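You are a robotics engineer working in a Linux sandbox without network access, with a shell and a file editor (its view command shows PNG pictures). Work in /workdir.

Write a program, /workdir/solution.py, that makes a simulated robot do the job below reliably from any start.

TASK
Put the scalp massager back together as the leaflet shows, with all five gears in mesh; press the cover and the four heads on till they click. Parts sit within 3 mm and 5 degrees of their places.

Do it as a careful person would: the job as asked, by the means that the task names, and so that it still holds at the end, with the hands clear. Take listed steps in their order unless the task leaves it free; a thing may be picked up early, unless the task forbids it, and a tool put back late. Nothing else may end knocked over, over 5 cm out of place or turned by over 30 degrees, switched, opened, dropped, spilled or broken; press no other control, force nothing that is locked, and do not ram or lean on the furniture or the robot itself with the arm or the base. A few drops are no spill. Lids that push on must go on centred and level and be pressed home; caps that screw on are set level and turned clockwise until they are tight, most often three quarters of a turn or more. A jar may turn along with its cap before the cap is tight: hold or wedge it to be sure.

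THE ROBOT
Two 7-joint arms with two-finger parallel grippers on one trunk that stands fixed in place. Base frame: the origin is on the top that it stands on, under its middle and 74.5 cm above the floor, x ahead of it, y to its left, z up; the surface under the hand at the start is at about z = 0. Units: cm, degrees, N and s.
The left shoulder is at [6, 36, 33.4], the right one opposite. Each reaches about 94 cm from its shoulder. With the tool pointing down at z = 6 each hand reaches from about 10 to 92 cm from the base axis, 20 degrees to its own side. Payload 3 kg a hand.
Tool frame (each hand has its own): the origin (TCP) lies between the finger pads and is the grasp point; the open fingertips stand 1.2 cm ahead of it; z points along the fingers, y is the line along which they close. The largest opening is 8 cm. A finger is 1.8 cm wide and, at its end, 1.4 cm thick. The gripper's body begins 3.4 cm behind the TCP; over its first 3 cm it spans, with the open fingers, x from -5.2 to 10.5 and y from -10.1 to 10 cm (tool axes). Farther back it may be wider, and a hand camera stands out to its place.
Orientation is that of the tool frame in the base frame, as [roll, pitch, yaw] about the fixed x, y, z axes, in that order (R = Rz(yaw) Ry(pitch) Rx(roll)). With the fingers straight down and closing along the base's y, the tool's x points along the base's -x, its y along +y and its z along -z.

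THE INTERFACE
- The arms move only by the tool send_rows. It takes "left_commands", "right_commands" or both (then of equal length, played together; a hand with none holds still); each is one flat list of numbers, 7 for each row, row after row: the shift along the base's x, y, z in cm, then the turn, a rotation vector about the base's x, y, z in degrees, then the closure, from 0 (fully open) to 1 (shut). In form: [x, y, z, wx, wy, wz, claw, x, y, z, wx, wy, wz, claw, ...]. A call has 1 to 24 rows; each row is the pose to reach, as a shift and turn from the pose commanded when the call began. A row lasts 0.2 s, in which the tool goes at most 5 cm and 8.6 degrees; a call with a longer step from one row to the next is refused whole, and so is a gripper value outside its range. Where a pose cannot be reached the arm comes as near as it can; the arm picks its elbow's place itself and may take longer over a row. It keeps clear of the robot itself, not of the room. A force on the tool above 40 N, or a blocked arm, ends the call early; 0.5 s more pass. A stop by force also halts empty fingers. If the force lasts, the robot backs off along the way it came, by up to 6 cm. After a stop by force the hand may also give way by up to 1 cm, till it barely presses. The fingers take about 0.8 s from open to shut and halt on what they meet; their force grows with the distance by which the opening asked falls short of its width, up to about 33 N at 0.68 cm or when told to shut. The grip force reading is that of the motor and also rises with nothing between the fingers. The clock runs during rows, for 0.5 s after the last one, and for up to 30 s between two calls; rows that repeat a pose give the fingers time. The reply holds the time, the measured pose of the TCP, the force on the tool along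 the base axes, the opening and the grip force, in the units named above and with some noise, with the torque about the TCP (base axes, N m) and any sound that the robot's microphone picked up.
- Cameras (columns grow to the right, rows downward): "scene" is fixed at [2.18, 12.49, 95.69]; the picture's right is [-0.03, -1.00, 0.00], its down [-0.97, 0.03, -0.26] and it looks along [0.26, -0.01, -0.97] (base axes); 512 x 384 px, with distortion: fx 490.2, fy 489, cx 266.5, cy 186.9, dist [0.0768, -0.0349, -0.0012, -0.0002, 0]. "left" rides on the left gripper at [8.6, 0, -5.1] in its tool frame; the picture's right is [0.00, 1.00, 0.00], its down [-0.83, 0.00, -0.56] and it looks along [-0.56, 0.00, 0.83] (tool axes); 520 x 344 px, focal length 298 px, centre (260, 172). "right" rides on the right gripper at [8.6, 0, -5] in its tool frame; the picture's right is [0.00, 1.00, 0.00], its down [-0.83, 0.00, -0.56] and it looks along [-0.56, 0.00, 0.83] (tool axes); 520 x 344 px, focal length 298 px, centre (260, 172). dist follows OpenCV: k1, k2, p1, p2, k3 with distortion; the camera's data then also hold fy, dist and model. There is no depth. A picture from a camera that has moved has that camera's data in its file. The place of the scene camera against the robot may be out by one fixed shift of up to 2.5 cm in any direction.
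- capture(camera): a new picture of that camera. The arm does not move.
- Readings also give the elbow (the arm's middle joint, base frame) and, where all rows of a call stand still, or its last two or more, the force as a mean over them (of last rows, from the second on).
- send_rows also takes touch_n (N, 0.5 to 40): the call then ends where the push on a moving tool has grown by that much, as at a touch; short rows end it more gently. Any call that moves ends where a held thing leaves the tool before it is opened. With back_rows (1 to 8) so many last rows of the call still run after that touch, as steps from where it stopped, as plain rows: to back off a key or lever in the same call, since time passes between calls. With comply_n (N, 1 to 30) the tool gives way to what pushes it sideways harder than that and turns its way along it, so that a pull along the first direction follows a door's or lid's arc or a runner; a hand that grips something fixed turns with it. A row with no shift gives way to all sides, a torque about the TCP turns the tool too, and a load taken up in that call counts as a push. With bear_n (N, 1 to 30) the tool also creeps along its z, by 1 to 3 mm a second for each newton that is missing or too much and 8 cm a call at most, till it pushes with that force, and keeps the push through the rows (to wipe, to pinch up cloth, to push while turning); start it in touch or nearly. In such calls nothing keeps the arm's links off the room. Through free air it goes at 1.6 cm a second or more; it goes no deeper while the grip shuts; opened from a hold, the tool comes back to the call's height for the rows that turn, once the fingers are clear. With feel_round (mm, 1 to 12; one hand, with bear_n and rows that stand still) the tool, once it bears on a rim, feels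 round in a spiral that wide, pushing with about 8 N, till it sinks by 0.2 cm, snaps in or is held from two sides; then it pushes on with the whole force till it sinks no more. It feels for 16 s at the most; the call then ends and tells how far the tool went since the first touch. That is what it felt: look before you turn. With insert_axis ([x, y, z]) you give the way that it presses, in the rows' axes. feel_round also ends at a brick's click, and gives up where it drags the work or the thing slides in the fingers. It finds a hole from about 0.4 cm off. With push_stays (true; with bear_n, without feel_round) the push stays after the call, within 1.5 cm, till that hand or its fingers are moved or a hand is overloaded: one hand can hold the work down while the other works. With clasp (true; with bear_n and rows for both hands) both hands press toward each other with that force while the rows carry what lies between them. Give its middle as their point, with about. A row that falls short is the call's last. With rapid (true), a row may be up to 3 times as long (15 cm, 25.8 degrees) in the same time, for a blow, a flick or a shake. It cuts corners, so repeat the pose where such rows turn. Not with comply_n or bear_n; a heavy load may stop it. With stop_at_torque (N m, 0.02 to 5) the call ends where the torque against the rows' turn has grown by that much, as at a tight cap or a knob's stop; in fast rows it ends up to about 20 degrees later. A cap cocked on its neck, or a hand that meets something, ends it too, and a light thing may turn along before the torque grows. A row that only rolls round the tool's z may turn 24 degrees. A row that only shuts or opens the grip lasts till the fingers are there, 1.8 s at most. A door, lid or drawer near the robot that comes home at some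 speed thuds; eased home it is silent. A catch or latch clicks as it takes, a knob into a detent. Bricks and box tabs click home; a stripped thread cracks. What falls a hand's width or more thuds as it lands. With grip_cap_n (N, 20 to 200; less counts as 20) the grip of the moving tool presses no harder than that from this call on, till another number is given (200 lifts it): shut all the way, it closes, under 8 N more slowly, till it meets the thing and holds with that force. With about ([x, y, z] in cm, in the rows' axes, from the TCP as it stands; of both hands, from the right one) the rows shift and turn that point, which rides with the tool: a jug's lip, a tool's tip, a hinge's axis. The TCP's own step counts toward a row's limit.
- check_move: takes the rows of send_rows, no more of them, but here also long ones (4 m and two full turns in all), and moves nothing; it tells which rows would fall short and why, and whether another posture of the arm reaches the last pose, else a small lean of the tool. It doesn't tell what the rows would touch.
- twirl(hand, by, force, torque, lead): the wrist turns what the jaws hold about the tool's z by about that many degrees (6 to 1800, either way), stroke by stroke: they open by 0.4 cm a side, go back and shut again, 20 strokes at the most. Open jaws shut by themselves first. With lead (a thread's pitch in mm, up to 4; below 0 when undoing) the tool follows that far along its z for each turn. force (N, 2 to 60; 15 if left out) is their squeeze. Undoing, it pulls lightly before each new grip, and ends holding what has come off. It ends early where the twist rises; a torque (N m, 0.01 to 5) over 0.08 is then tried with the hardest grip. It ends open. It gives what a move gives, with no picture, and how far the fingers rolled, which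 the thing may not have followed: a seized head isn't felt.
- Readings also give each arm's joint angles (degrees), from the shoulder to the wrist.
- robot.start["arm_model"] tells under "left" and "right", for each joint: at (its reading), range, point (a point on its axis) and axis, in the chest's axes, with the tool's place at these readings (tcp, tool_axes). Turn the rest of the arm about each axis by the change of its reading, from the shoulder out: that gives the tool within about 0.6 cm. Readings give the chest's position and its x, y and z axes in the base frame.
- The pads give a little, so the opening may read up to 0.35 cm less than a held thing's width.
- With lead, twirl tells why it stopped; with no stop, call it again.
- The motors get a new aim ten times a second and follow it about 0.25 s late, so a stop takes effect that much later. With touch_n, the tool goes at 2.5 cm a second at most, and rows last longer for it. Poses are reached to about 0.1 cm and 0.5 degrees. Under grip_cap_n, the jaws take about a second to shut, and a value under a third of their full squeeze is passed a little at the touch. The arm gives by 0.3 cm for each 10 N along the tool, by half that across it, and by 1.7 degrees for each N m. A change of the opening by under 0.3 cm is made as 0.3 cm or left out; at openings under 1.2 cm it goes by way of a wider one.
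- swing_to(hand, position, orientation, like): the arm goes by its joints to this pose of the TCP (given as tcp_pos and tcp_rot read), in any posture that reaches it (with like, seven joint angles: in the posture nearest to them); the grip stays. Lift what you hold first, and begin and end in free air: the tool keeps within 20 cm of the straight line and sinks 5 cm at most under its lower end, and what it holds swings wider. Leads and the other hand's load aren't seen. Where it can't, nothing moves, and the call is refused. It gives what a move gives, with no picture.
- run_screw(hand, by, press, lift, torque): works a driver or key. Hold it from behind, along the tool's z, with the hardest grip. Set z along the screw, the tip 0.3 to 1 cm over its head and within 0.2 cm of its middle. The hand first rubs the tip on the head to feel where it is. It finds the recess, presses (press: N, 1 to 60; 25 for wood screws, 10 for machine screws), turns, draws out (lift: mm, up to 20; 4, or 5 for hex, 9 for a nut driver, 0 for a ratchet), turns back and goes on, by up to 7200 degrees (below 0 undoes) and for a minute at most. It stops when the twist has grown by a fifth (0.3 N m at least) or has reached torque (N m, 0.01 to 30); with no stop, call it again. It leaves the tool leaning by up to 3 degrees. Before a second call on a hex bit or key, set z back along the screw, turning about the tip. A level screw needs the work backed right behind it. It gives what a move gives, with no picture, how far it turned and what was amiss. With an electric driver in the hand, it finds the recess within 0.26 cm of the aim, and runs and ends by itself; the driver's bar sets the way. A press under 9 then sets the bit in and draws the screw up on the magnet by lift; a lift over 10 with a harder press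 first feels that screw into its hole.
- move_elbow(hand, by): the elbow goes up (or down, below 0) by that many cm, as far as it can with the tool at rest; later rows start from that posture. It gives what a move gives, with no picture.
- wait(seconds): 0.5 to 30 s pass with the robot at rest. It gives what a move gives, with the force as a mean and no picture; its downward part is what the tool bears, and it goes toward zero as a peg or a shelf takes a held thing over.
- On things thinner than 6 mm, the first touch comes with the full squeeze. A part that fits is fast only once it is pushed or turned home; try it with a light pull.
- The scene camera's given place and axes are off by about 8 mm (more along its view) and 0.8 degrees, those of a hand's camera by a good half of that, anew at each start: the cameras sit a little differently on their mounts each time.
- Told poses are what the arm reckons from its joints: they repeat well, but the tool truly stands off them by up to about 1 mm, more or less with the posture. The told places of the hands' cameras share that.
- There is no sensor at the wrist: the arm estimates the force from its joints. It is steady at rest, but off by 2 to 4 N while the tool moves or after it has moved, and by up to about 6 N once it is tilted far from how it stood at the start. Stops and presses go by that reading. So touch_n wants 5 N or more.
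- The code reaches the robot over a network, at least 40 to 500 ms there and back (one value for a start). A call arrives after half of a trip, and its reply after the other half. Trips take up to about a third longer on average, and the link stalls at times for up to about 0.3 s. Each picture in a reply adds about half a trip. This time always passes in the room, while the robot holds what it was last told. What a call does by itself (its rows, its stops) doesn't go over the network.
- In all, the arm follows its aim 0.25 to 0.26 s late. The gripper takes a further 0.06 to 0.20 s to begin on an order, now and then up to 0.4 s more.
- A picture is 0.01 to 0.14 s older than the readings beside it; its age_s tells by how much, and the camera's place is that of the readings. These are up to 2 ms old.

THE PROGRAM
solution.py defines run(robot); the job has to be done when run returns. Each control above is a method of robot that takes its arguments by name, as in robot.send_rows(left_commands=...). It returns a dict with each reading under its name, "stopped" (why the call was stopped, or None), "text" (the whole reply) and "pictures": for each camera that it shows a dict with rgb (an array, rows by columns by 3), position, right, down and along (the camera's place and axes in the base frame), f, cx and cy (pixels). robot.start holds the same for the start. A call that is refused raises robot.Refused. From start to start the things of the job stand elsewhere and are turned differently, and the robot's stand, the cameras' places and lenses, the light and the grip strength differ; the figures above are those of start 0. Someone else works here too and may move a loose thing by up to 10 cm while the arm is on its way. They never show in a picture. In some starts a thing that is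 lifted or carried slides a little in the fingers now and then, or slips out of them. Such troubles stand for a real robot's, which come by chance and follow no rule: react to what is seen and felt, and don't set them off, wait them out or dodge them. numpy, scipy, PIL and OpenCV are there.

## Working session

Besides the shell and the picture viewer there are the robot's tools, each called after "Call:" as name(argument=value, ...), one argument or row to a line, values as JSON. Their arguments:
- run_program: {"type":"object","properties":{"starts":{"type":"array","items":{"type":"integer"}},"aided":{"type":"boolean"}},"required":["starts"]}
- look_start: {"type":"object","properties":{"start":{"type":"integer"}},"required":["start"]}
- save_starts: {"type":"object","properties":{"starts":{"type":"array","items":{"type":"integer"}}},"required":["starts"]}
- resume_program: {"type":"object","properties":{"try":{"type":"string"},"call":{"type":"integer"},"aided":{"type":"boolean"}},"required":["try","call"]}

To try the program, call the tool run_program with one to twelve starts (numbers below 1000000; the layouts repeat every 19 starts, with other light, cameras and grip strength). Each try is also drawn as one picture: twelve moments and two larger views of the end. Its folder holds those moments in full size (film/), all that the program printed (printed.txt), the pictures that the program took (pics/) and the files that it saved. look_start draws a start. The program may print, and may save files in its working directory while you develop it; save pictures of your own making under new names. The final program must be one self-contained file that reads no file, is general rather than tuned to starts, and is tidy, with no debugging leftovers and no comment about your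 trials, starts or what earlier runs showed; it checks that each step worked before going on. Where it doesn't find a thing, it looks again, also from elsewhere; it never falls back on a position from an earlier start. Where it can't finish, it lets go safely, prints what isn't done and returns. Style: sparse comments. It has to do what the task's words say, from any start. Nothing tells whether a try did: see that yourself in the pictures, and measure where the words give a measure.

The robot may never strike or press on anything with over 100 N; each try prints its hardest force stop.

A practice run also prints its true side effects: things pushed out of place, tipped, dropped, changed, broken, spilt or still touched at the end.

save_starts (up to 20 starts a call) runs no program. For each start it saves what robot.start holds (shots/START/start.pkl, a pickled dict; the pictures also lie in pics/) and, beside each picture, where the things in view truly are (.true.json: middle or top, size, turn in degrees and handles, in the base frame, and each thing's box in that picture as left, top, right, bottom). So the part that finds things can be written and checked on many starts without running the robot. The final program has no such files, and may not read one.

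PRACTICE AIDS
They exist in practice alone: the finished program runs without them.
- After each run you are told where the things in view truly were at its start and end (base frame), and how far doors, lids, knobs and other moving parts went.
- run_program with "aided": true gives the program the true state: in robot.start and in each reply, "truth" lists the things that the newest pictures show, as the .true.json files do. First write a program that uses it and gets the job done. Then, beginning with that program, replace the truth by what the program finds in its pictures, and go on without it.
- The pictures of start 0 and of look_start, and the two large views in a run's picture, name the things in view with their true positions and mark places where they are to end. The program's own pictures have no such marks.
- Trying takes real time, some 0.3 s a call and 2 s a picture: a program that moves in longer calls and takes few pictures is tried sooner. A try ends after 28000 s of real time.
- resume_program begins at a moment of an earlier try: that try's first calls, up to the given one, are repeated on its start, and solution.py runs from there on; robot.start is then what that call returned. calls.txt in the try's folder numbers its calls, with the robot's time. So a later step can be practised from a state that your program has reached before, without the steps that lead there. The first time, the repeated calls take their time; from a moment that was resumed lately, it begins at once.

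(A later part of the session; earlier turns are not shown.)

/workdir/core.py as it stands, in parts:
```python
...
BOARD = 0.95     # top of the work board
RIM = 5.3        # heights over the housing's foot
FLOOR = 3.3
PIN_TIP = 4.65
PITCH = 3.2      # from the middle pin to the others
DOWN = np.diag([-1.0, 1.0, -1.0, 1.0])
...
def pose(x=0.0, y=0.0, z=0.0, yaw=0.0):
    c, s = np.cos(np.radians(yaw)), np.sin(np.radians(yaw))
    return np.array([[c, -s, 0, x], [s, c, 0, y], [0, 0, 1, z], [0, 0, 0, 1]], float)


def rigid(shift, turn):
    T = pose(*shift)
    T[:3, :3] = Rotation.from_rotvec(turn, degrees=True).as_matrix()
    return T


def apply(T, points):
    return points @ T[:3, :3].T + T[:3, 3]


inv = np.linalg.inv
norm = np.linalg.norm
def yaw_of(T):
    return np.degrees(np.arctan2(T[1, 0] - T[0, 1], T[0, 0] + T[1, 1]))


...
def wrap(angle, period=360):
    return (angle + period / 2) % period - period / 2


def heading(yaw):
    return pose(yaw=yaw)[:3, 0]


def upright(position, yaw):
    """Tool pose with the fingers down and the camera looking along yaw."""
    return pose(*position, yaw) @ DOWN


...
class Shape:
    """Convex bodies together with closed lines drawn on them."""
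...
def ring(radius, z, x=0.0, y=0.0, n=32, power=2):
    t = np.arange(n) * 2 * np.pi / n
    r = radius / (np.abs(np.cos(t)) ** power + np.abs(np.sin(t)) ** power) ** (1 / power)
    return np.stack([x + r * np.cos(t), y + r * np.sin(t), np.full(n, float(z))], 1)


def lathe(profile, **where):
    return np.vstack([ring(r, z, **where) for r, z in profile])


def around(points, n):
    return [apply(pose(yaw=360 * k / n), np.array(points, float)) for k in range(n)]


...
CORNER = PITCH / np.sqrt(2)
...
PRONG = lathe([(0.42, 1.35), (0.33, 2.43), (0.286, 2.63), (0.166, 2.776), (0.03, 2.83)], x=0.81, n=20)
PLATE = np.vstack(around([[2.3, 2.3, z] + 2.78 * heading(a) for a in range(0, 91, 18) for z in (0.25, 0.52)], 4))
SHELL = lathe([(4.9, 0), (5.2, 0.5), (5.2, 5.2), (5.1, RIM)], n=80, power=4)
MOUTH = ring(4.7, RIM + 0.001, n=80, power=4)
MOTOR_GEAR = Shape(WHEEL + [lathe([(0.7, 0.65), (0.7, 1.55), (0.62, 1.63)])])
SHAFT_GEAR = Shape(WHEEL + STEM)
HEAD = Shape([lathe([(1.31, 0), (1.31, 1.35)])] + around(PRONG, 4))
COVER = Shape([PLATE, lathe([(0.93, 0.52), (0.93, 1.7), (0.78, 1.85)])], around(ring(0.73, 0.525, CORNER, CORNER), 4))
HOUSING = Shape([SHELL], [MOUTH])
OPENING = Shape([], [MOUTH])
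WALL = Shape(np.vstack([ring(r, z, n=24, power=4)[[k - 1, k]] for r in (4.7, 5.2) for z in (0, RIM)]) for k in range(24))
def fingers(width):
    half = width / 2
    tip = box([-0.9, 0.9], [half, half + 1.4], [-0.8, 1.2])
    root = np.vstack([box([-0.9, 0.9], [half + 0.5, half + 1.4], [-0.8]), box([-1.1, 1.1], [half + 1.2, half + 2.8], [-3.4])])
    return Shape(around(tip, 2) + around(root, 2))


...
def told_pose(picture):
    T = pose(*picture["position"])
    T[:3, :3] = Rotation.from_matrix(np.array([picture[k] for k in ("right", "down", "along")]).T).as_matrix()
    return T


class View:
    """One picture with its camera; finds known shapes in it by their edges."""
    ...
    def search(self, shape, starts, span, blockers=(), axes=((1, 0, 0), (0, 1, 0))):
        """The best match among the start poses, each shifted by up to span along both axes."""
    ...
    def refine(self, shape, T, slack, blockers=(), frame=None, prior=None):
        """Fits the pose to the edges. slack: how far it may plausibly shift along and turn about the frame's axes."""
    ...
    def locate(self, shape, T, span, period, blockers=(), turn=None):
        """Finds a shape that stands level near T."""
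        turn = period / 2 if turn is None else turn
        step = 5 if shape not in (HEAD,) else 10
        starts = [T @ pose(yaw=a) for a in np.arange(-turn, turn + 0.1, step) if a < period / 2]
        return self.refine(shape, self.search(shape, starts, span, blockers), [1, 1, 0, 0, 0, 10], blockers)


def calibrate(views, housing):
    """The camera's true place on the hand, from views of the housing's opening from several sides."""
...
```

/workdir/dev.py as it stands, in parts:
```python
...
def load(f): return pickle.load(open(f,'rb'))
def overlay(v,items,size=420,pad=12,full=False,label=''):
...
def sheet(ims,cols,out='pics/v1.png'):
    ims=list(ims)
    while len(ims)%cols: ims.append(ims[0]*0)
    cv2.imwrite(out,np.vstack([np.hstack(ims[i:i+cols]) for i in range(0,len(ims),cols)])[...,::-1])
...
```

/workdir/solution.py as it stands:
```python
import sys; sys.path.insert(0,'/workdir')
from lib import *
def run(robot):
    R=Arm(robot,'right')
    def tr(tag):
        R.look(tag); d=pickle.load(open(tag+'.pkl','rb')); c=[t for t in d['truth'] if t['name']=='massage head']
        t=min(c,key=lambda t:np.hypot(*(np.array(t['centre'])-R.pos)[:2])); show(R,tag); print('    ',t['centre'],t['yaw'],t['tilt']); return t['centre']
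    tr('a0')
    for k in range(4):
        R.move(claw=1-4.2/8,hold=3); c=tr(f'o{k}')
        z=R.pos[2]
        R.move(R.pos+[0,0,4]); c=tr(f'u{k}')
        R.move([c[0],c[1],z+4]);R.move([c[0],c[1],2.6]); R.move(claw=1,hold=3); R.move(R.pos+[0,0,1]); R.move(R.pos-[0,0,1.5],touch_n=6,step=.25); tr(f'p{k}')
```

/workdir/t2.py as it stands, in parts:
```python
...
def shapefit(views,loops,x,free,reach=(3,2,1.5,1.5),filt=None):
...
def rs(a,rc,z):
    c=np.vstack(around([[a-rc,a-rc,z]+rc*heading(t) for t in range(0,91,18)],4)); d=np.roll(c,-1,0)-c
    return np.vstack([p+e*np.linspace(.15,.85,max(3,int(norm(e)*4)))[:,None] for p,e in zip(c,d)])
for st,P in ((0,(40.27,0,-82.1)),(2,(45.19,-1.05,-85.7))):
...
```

```bash
cd /workdir; sed -i 's/np.linspace(.15,.85,max(3,int(norm(e)\*4)))\[:,None\] for p,e in zip(c,d)/np.linspace(.1,.9,18 if i%6==5 else 4)[:,None] for i,(p,e) in enumerate(zip(c,d))/' t2.py; python3 t2.py 2>&1 | tail -20
```

```text
holes [ 40.312  -0.007   1.399 -82.181   0.746   2.294] 0.2658201187682185 rim 6.344214653492489
far top [5.073 2.499 0.   ] 0.2920158342656785
far top [ 5.076  2.503 -0.005] 0.2956549184271301
near [ 5.073  2.499 -0.019] 0.27072120874206695
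near [ 5.073  2.499 -0.313] 0.33432785370420887
near [ 5.073  2.499 -0.314] 0.32057672779148183
knob [0.871 1.398] 0.2521561293589489
knob foot [0.929 0.   ] 0.19672420829484438
holes [ 45.225  -1.06    1.317 -85.817   0.75    2.298] 0.29248347088546034 rim 6.299168004604546
far top [5.078 2.74  0.   ] 0.33658174037388416
far top [ 5.082  2.5   -0.009] 0.31114848361859443
near [ 5.078  2.74  -0.015] 0.2723910278937551
near [ 5.078  2.74  -0.3  ] 0.38077974352992155
near [ 5.078  2.74  -0.305] 0.3626142504734668
knob [0.927 1.315] 0.37481405175479365
knob foot [0.934 0.   ] 0.265947330622615
```

```bash
cd /workdir; cat > t3.py <<'EOF'
exec(open('t2.py').read().split('def rs')[0])
for st in (0,2):
    cb=np.load(f'calb{st}.npy'); C=rigid(cb[:3],cb[3:6]); H=pose(*cb[7:11])
    vs=[View(load(f'runs/004_start{st}/r{i:02d}.pkl')['pic'],C) for i in (1,2,3,4,5,6,7,8,9,10)]
    for v in vs: v.blockers=[(WALL,H@pose(0,0,-RIM))]
    far=lambda v,P,Tn:((v.eye-P)*np.stack([Tn[:,1],-Tn[:,0],0*Tn[:,0]],1)).sum(1)<0
    def L(x): return [apply(H,l) for l in around(ring(x[0],x[1],x[2],x[2],n=16),4)+[ring(x[0],x[1],n=16)]]
    print('tip',*shapefit(vs,L,[.15,-.7,2.28],[0,1,2],filt=far,reach=(3,2,2)))
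    print('shoulder',*shapefit(vs,L,[.25,-.9,2.28],[0,1,2],filt=lambda *a:~far(*a),reach=(2,2,2)))
    print('foot',*shapefit(vs,L,[.25,-2,2.28],[0,1,2],filt=lambda *a:~far(*a),reach=(3,2,2)))
    print('floor',*shapefit(vs,lambda x:[apply(H,ring(x[0],x[1],n=160,power=4))],[4.7,-2],[0,1],reach=(3,2,2)))
    vs=[View(load(f'runs/004_start{st}/r{i:02d}.pkl')['pic'],C) for i in (0,10,11,12,13,14,15,16,17,19,20,21,22)]
    for z in (-4.7,-4.9):
      print('base',*shapefit(vs,lambda x:[apply(H,ring(x[0],x[1],n=160,power=4))],[4.9,z],[0,1],reach=(4,3,2,2),filt=lambda v,P,Tn:((v.eye-P)*np.stack([Tn[:,1],-Tn[:,0],0*Tn[:,0]],1)).sum(1)/norm(Tn,axis=1)>3))
    if st==2:
        v=View(load(f'runs/004_start2/r08.pkl')['pic'],C); ims=[overlay(v,[(Shape([lathe([(.25,-2),(.25,-.9),(.15,-.7)],x=x,y=y)]),H,())],size=300) for x,y in ((2.298,2.298),(-2.298,2.298),(0,0),(2.298,-2.298),(-2.298,-2.298))]; sheet(ims,5)
EOF
python3 t3.py
```

```text
tip [ 0.151 -0.64   2.299] 0.29887769442230033
shoulder [ 0.249 -0.753  2.3  ] 0.289227298202339
foot [ 0.244 -1.755  2.302] 0.22249565919203135
floor [ 4.7 -2. ] 0.0
base [ 4.936 -4.605] 0.2574099050425895
base [ 4.936 -4.605] 0.25722220339619317
tip [ 0.152 -0.645  2.294] 0.29169113265726204
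shoulder [ 0.246 -0.751  2.292] 0.38208365081327517
foot [ 0.246 -1.744  2.294] 0.22319387617398792
floor [ 4.7 -2. ] 0.0
base [ 4.923 -4.646] 0.30045127552774203
base [ 4.924 -4.646] 0.30240944681916726
```

View /workdir/pics/v1.png

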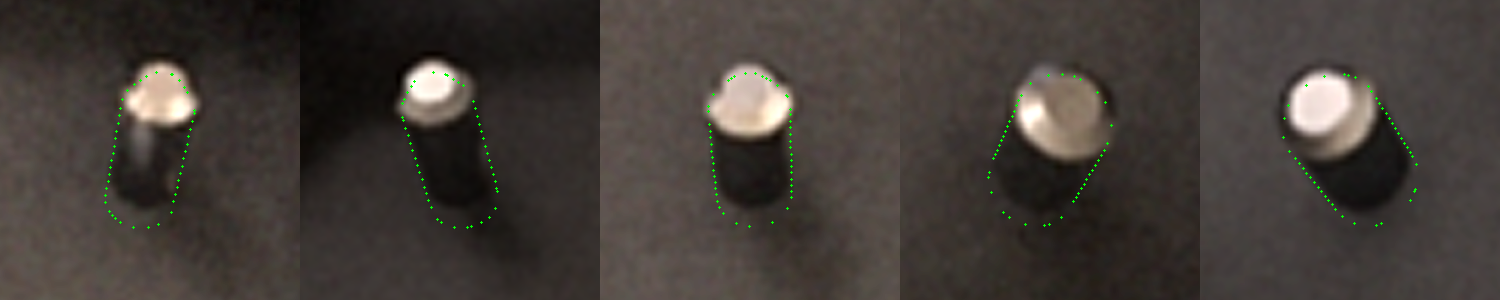

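```bash
cd /workdir; python3 - <<'EOF'
s=open('core.py').read()
s=s.replace("RIM = 5.3 ","RIM = 5.28").replace("FLOOR = 3.3","FLOOR = 3.53").replace("PIN_TIP = 4.65","PIN_TIP = 4.64").replace("PITCH = 3.2 ","PITCH = 3.25")
s=s.replace("[[2.3, 2.3, z] + 2.78 * heading(a) for a in range(0, 91, 18) for z in (0.25, 0.52)]","[[2.575, 2.575, z] + 2.5 * heading(a) for a in range(0, 91, 18) for z in (0, 0.32)]")
s=s.replace("lathe([(0.93, 0.52), (0.93, 1.7), (0.78, 1.85)])], around(ring(0.73, 0.525, CORNER, CORNER), 4))","lathe([(0.94, 0.32), (0.94, 1.68), (0.82, 1.8)])], around(ring(0.75, 0.325, CORNER, CORNER), 4))")
s=s.replace("[(4.9, 0), (5.2, 0.5), (5.2, 5.2), (5.1, RIM)]","[(4.5, 0), (4.93, 0.65), (5.2, 5.18), (5.1, RIM)]")
open('core.py','w').write(s)
EOF
cat > hand.py <<'EOF'


# ---------------------------------------------------------------- arms

class Hand:
    """One arm. Its places are reckoned in the frame that its own camera sees."""

    def __init__(self, robot, side):
        self.robot, self.side = robot, side
        self.sign = 1 if side == "left" else -1
        self.reading = robot.start
        self.offset = np.zeros(3)
        self.mount = inv(self.tool) @ told_pose(robot.start["pictures"][side])
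        self.aim = self.tool
        self.closure = 0.0 if self.get("grasp_force") < 5 else 1.0
        self.correction = np.eye(4)
        self.calibrated = False
        self.clicks = 0

    def get(self, name):
        return self.reading[f"{self.side}_{name}"]

    @property
    def tool(self):
        T = pose(*(self.get("tcp_pos") + self.offset))
        T[:3, :3] = Rotation.from_euler("xyz", self.get("tcp_rot"), degrees=True).as_matrix()
        return T

    @property
    def width(self):
        return self.get("gripper_width")

    def unwound(self, yaw):
        """The same yaw, counted within the wrist's range."""
        return wrap(yaw + 90 * self.sign) - 90 * self.sign

    def send(self, poses, **options):
        rows = []
        for T in poses:
            turn = Rotation.from_matrix(T[:3, :3] @ self.aim[:3, :3].T).as_rotvec(degrees=True)
            rows += [*(T[:3, 3] - self.aim[:3, 3]), *turn, self.closure]
        self.reading = self.robot.send_rows(**{f"{self.side}_commands": [float(v) for v in rows]}, **options)
        self.clicks += "click" in self.reading["text"]
        short = norm(self.tool[:3, 3] - poses[-1][:3, 3]) > 1.5
        self.aim = self.tool if self.reading["stopped"] or short or "bear_n" in options else poses[-1]
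        return not (self.reading["stopped"] or short)

    def move(self, goal, speed=3.0, **options):
        """Straight to the pose, easing in and out; speed in cm per row."""
        start = self.aim
        yaws = [self.unwound(yaw_of(T @ DOWN)) for T in (start, goal)]
        leans = [Rotation.from_matrix((pose(yaw=-a) @ T @ DOWN)[:3, :3]).as_rotvec(degrees=True) for a, T in zip(yaws, (start, goal))]
        shift = goal[:3, 3] - start[:3, 3]
        rows = max(norm(shift) / speed, (abs(yaws[1] - yaws[0]) + norm(leans[1] - leans[0])) / 8)
        weights = np.ones(int(np.ceil(rows)) + 1)
        weights[[0, -1]] = 0.5
        poses = [pose(*(start[:3, 3] + k * shift), yaws[0] + k * (yaws[1] - yaws[0]))
                 @ rigid([0, 0, 0], leans[0] + k * (leans[1] - leans[0])) @ DOWN
                 for k in [*np.cumsum(weights) / weights.sum(), 1.0]]
        calls = np.array_split(np.array(poses), int(np.ceil(len(poses) / 21)))
        return all(self.send(call, **options) for call in calls)

    def settle(self, goal, tolerance=0.03):
        """Takes out the arm's own error at a pose that it has nearly reached."""
        for _ in range(3):
            error = goal[:3, 3] - self.tool[:3, 3]
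            if norm(error[:2]) < tolerance and abs(error[2]) < 2 * tolerance:
                return
            self.send([pose(*error) @ self.aim] * 2)

    def grip(self, width):
        self.closure = float(np.clip(1 - width / 8, 0, 1))
        self.send([self.aim] * 3)

    def look(self):
        view = View(self.robot.capture(camera=self.side)["pictures"][self.side], self.correction)
        view.tool = view.told @ inv(self.mount)
        view.blockers = [(fingers(self.width), view.tool)]
        change = view.tool[:3, 3] - self.tool[:3, 3]
        self.offset = self.offset + change
        self.aim = pose(*change) @ self.aim
        return view
EOF
cat > exp.py <<'EOF'

import pickle
def vec(T): return np.round(np.r_[T[:3,3],Rotation.from_matrix(T[:3,:3]).as_rotvec(degrees=True)],3)
def show(h,tag):
    r=h.reading
    print(tag,np.round(h.tool[:3,3],2),'F',h.get('contact_force'),'w',h.width,[l[:90] for l in r['text'].split('\n') if not l.startswith(('left','right','chest','clock'))])
def run(robot):
    np.set_printoptions(suppress=True,linewidth=200)
    L,R=Hand(robot,'left'),Hand(robot,'right')
    TR=robot.start['truth']
    get=lambda n:[pose(*t['centre'][:2],BOARD,t['yaw']) for t in TR if t['name']==n]
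    for h,y in ((L,58),(R,-5)):
        h.move(upright([*h.tool[:2,3],35],0)); h.move(upright([32,y,35],0))
    H=get('scalp massager')[0]@pose(yaw=90); h=R
    cnt=[0]
    def look(tag):
        v=h.look(); cnt[0]+=1
        pickle.dump(dict(rgb=v.rgb,told=v.told,tool=v.tool,C=h.correction,w=h.width),open(f'{cnt[0]:03d}_{tag}.pkl','wb')); return v
    h.move(upright([H[0,3]-11,H[1,3],25],0)); look('survey')
    vs=[]
    for yaw,fw,side,z in ((0,0,3,13),(0,0,-3,13),(70,0,0,12),(140,0,0,12)):
        h.move(upright(H[:3,3]+fw*heading(yaw)+side*heading(yaw+90)+[0,0,z-BOARD],yaw)); v=look('cal')
        T=v.search(HOUSING,[H],2); T,s=v.refine(HOUSING,T,[1,1,.5,.5,.5,10]); T,s=v.refine(OPENING,T,[1,1,.5,.5,.5,10]); vs.append((v,T))
    h.correction,H,e=calibrate(vs,T); print('cal',vec(h.correction),vec(H),e)
    b=yaw_of(H)
    def one(name,shape,T,period,gyaw,gz,w,seat,entry,iyaw,push):
        nonlocal H
        h.closure=1-(w+2)/8
        h.move(upright([*h.aim[:2,3],13],yaw_of(h.aim@DOWN))); h.move(upright([*T[:2,3],13],gyaw)); h.move(upright([*T[:2,3],6.5],gyaw))
        v=look(name+'pre'); T,s=v.locate(shape,T,1,period); print(name,'found',vec(T),round(s,2))
        g=upright([*T[:2,3],BOARD+gz],gyaw); h.move(g,1.5); h.settle(g); h.grip(0)
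        v=look(name+'grip'); T,s=v.refine(shape,T,[1,1,0,0,0,10]); held=inv(v.tool)@T; print('  held',vec(DOWN@held),round(s,2),h.width)
        h.move(upright([*T[:2,3],13],gyaw))
        S=lambda:H@seat
        yaw=iyaw+wrap(yaw_of(S())-(iyaw+yaw_of(T)-gyaw),period); print('  yaw',yaw-iyaw)
        h.move(upright([*S()[:2,3],13],yaw))
        for up in (entry+2.5,entry+.25,entry+.25):
            goal=upright([0,0,0],yaw); goal[:3,3]=S()[:3,3]+[0,0,up]-(goal@held)[:3,3]
            if shape is COVER and up>entry+1: goal=pose(*4*heading(yaw))@goal
            h.move(goal,1.5); h.settle(goal)
            v=look(name+'hov'); P,s=v.refine(shape,v.tool@held,[.1,.1,.1,1,1,3],frame=v.tool); held2=inv(v.tool)@P
            if shape is HEAD:
                C,s2=v.refine(COVER,H@pose(0,0,RIM),[1,1,0,0,0,10],[(shape,P)]); H2=C@pose(0,0,-RIM)
            else: H2,s2=v.refine(OPENING,H,[1,1,0,0,0,10],[(shape,P)])
            print('  hov held',vec(DOWN@held2),round(s,2),'H',vec(H2),round(s2,2),'err',np.round(P[:3,3]-(H2@seat)[:3,3],3))
            if s2>.4 and not(shape is COVER and up<entry+1): H=H2
        top=h.tool[2,3]; want=S()[2,3]-(upright([0,0,0],yaw)@held)[2,3]
        h.move(pose(0,0,want-top-.4)@h.aim,.15,touch_n=7); show(h,f'  down {h.tool[2,3]-want:.2f}')
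        if push:
            for f in (10,15,20,25,30):
                c=h.clicks
                h.send([h.aim]*6,bear_n=f); show(h,f'  bear{f} {h.tool[2,3]-want:.2f}')
                if h.clicks>c: break
        look(name+'in')
        h.grip(w+.7); show(h,'  open'); h.move(pose(0,0,5)@h.aim,1.5); v=look(name+'after')
        bl=[(WALL,H)] if not push else []
        P,s=v.refine(shape,S(),[1,1,1,1,1,10],bl); print('  after',vec(inv(S())@P),round(s,2))
    one('m',MOTOR_GEAR,get('motor gear')[0],30,-35,1.95,1.4,pose(0,0,FLOOR),1.11,45,0)
    for k,T in enumerate(get('shaft gear')):
        a=45+90*k; iy=b+a%180
        gy=iy+yaw_of(T)-(b+15); gy=wrap(gy,30)
        one('s',SHAFT_GEAR,T,30,gy,2.55,1.3,pose(*PITCH*heading(a)[:2],FLOOR,15),1.11,iy,0)
    T=get('gear cover')[0]@pose(yaw=90)
    one('c',COVER,T,90,yaw_of(T),1.65,1.9,pose(0,0,RIM),1.72,b,1)
    for k,T in enumerate(get('massage head')):
        a=45+90*k; iy=b+a%180
        gy=wrap(yaw_of(T)+45-85,90)+85
        one('h',HEAD,T,90,gy,1.6,2.62,pose(*PITCH*heading(a)[:2],RIM+.65),1.07,iy,1)
    h.move(upright([H[0,3]-3,H[1,3],16],0)); look('end')
EOF
cat core.py hand.py exp.py > solution.py
```

```text
(no output)
```

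Call:
run_program(
  starts=[0],
  aided=true,
)

```text
start 0: the program crashed; ended at 41 s after 21 calls; force stops 0; side effects: none; picture: runs/007_start0/film.png
truly, at the start (base frame, cm): scalp massager middle [28.7, 15.2, 3.6], turned -86.0 degrees; motor gear middle [22.0, 26.3, 1.7], turned -79.0 degrees; shaft gear middle [29.9, 27.8, 2.7], turned -86.0 degrees; shaft gear middle [29.4, 35.3, 2.7], turned -75.0 degrees; shaft gear middle [37.4, 28.3, 2.7], turned -64.0 degrees; shaft gear middle [36.8, 35.8, 2.7], turned -53.0 degrees; gear cover middle [40.3, 0.0, 1.8], turned -82.0 degrees; massage head middle [22.6, 2.3, 2.3], turned -86.0 degrees; massage head middle [23.1, -4.7, 2.3], turned -66.0 degrees; massage head middle [29.6, 2.8, 2.3], turned -46.0 degrees; massage head middle [30.0, -4.2, 2.3], turned -26.0 degrees; leaflet middle [57.5, 17.2, 14.2], turned -86.0 degrees; work board middle [41.2, 16.1, 0.5], turned -86.0 degrees
truly, at the end (base frame, cm): scalp massager middle [28.7, 15.2, 3.6], turned -86.0 degrees; motor gear middle [22.0, 26.3, 1.7], turned -79.0 degrees; shaft gear middle [29.9, 27.8, 2.7], turned -86.0 degrees; shaft gear middle [29.4, 35.3, 2.7], turned -75.0 degrees; shaft gear middle [37.4, 28.3, 2.7], turned -64.0 degrees; shaft gear middle [36.8, 35.8, 2.7], turned -53.0 degrees; gear cover middle [40.3, 0.0, 1.8], turned -82.0 degrees; massage head middle [22.6, 2.3, 2.3], turned -86.0 degrees; massage head middle [23.1, -4.7, 2.3], turned -66.0 degrees; massage head middle [29.6, 2.8, 2.3], turned -46.0 degrees; massage head middle [30.0, -4.2, 2.3], turned -26.0 degrees; work board middle [41.2, 16.1, 0.5], turned -86.0 degrees; leaflet middle [57.5, 17.2, 14.2], turned -86.0 degrees
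cal [ 0.347 -0.386  0.055  0.21  -0.092  0.171] [28.805 15.246  0.95   0.     0.     3.803] 0.18730577736453108
m found [ 22.005  26.322   0.95    0.      0.    -79.175] 0.52
Traceback (most recent call last):
  File "solution.py", line 469, in run
    one('m',MOTOR_GEAR,get('motor gear')[0],30,-35,1.95,1.4,pose(0,0,FLOOR),1.11,45,0)
    ~~~^^^^^^^^^^^^^^^^^^^^^^^^^^^^^^^^^^^^^^^^^^^^^^^^^^^^^^^^^^^^^^^^^^^^^^^^^^^^^^^
  File "solution.py", line 442, in one
    g=upright([*T[:2,3],BOARD+gz],gyaw); h.move(g,1.5); h.settle(g); h.grip(0)
                                                        ~~~~~~~~^^^
  File "solution.py", line 398, in settle
    self.send([pose(*error) @ self.aim] * 2)
    ~~~~~~~~~^^^^^^^^^^^^^^^^^^^^^^^^^^^^^^^
  File "solution.py", line 371, in send
    self.reading = self.robot.send_rows(**{f"{self.side}_commands": [float(v) for v in rows]}, **options)
                   ~~~~~~~~~~~~~~~~~~~~^^^^^^^^^^^^^^^^^^^^^^^^^^^^^^^^^^^^^^^^^^^^^^^^^^^^^^^^^^^^^^^^^^
Refused: row 1 steps farther than a row can; nothing moved
```

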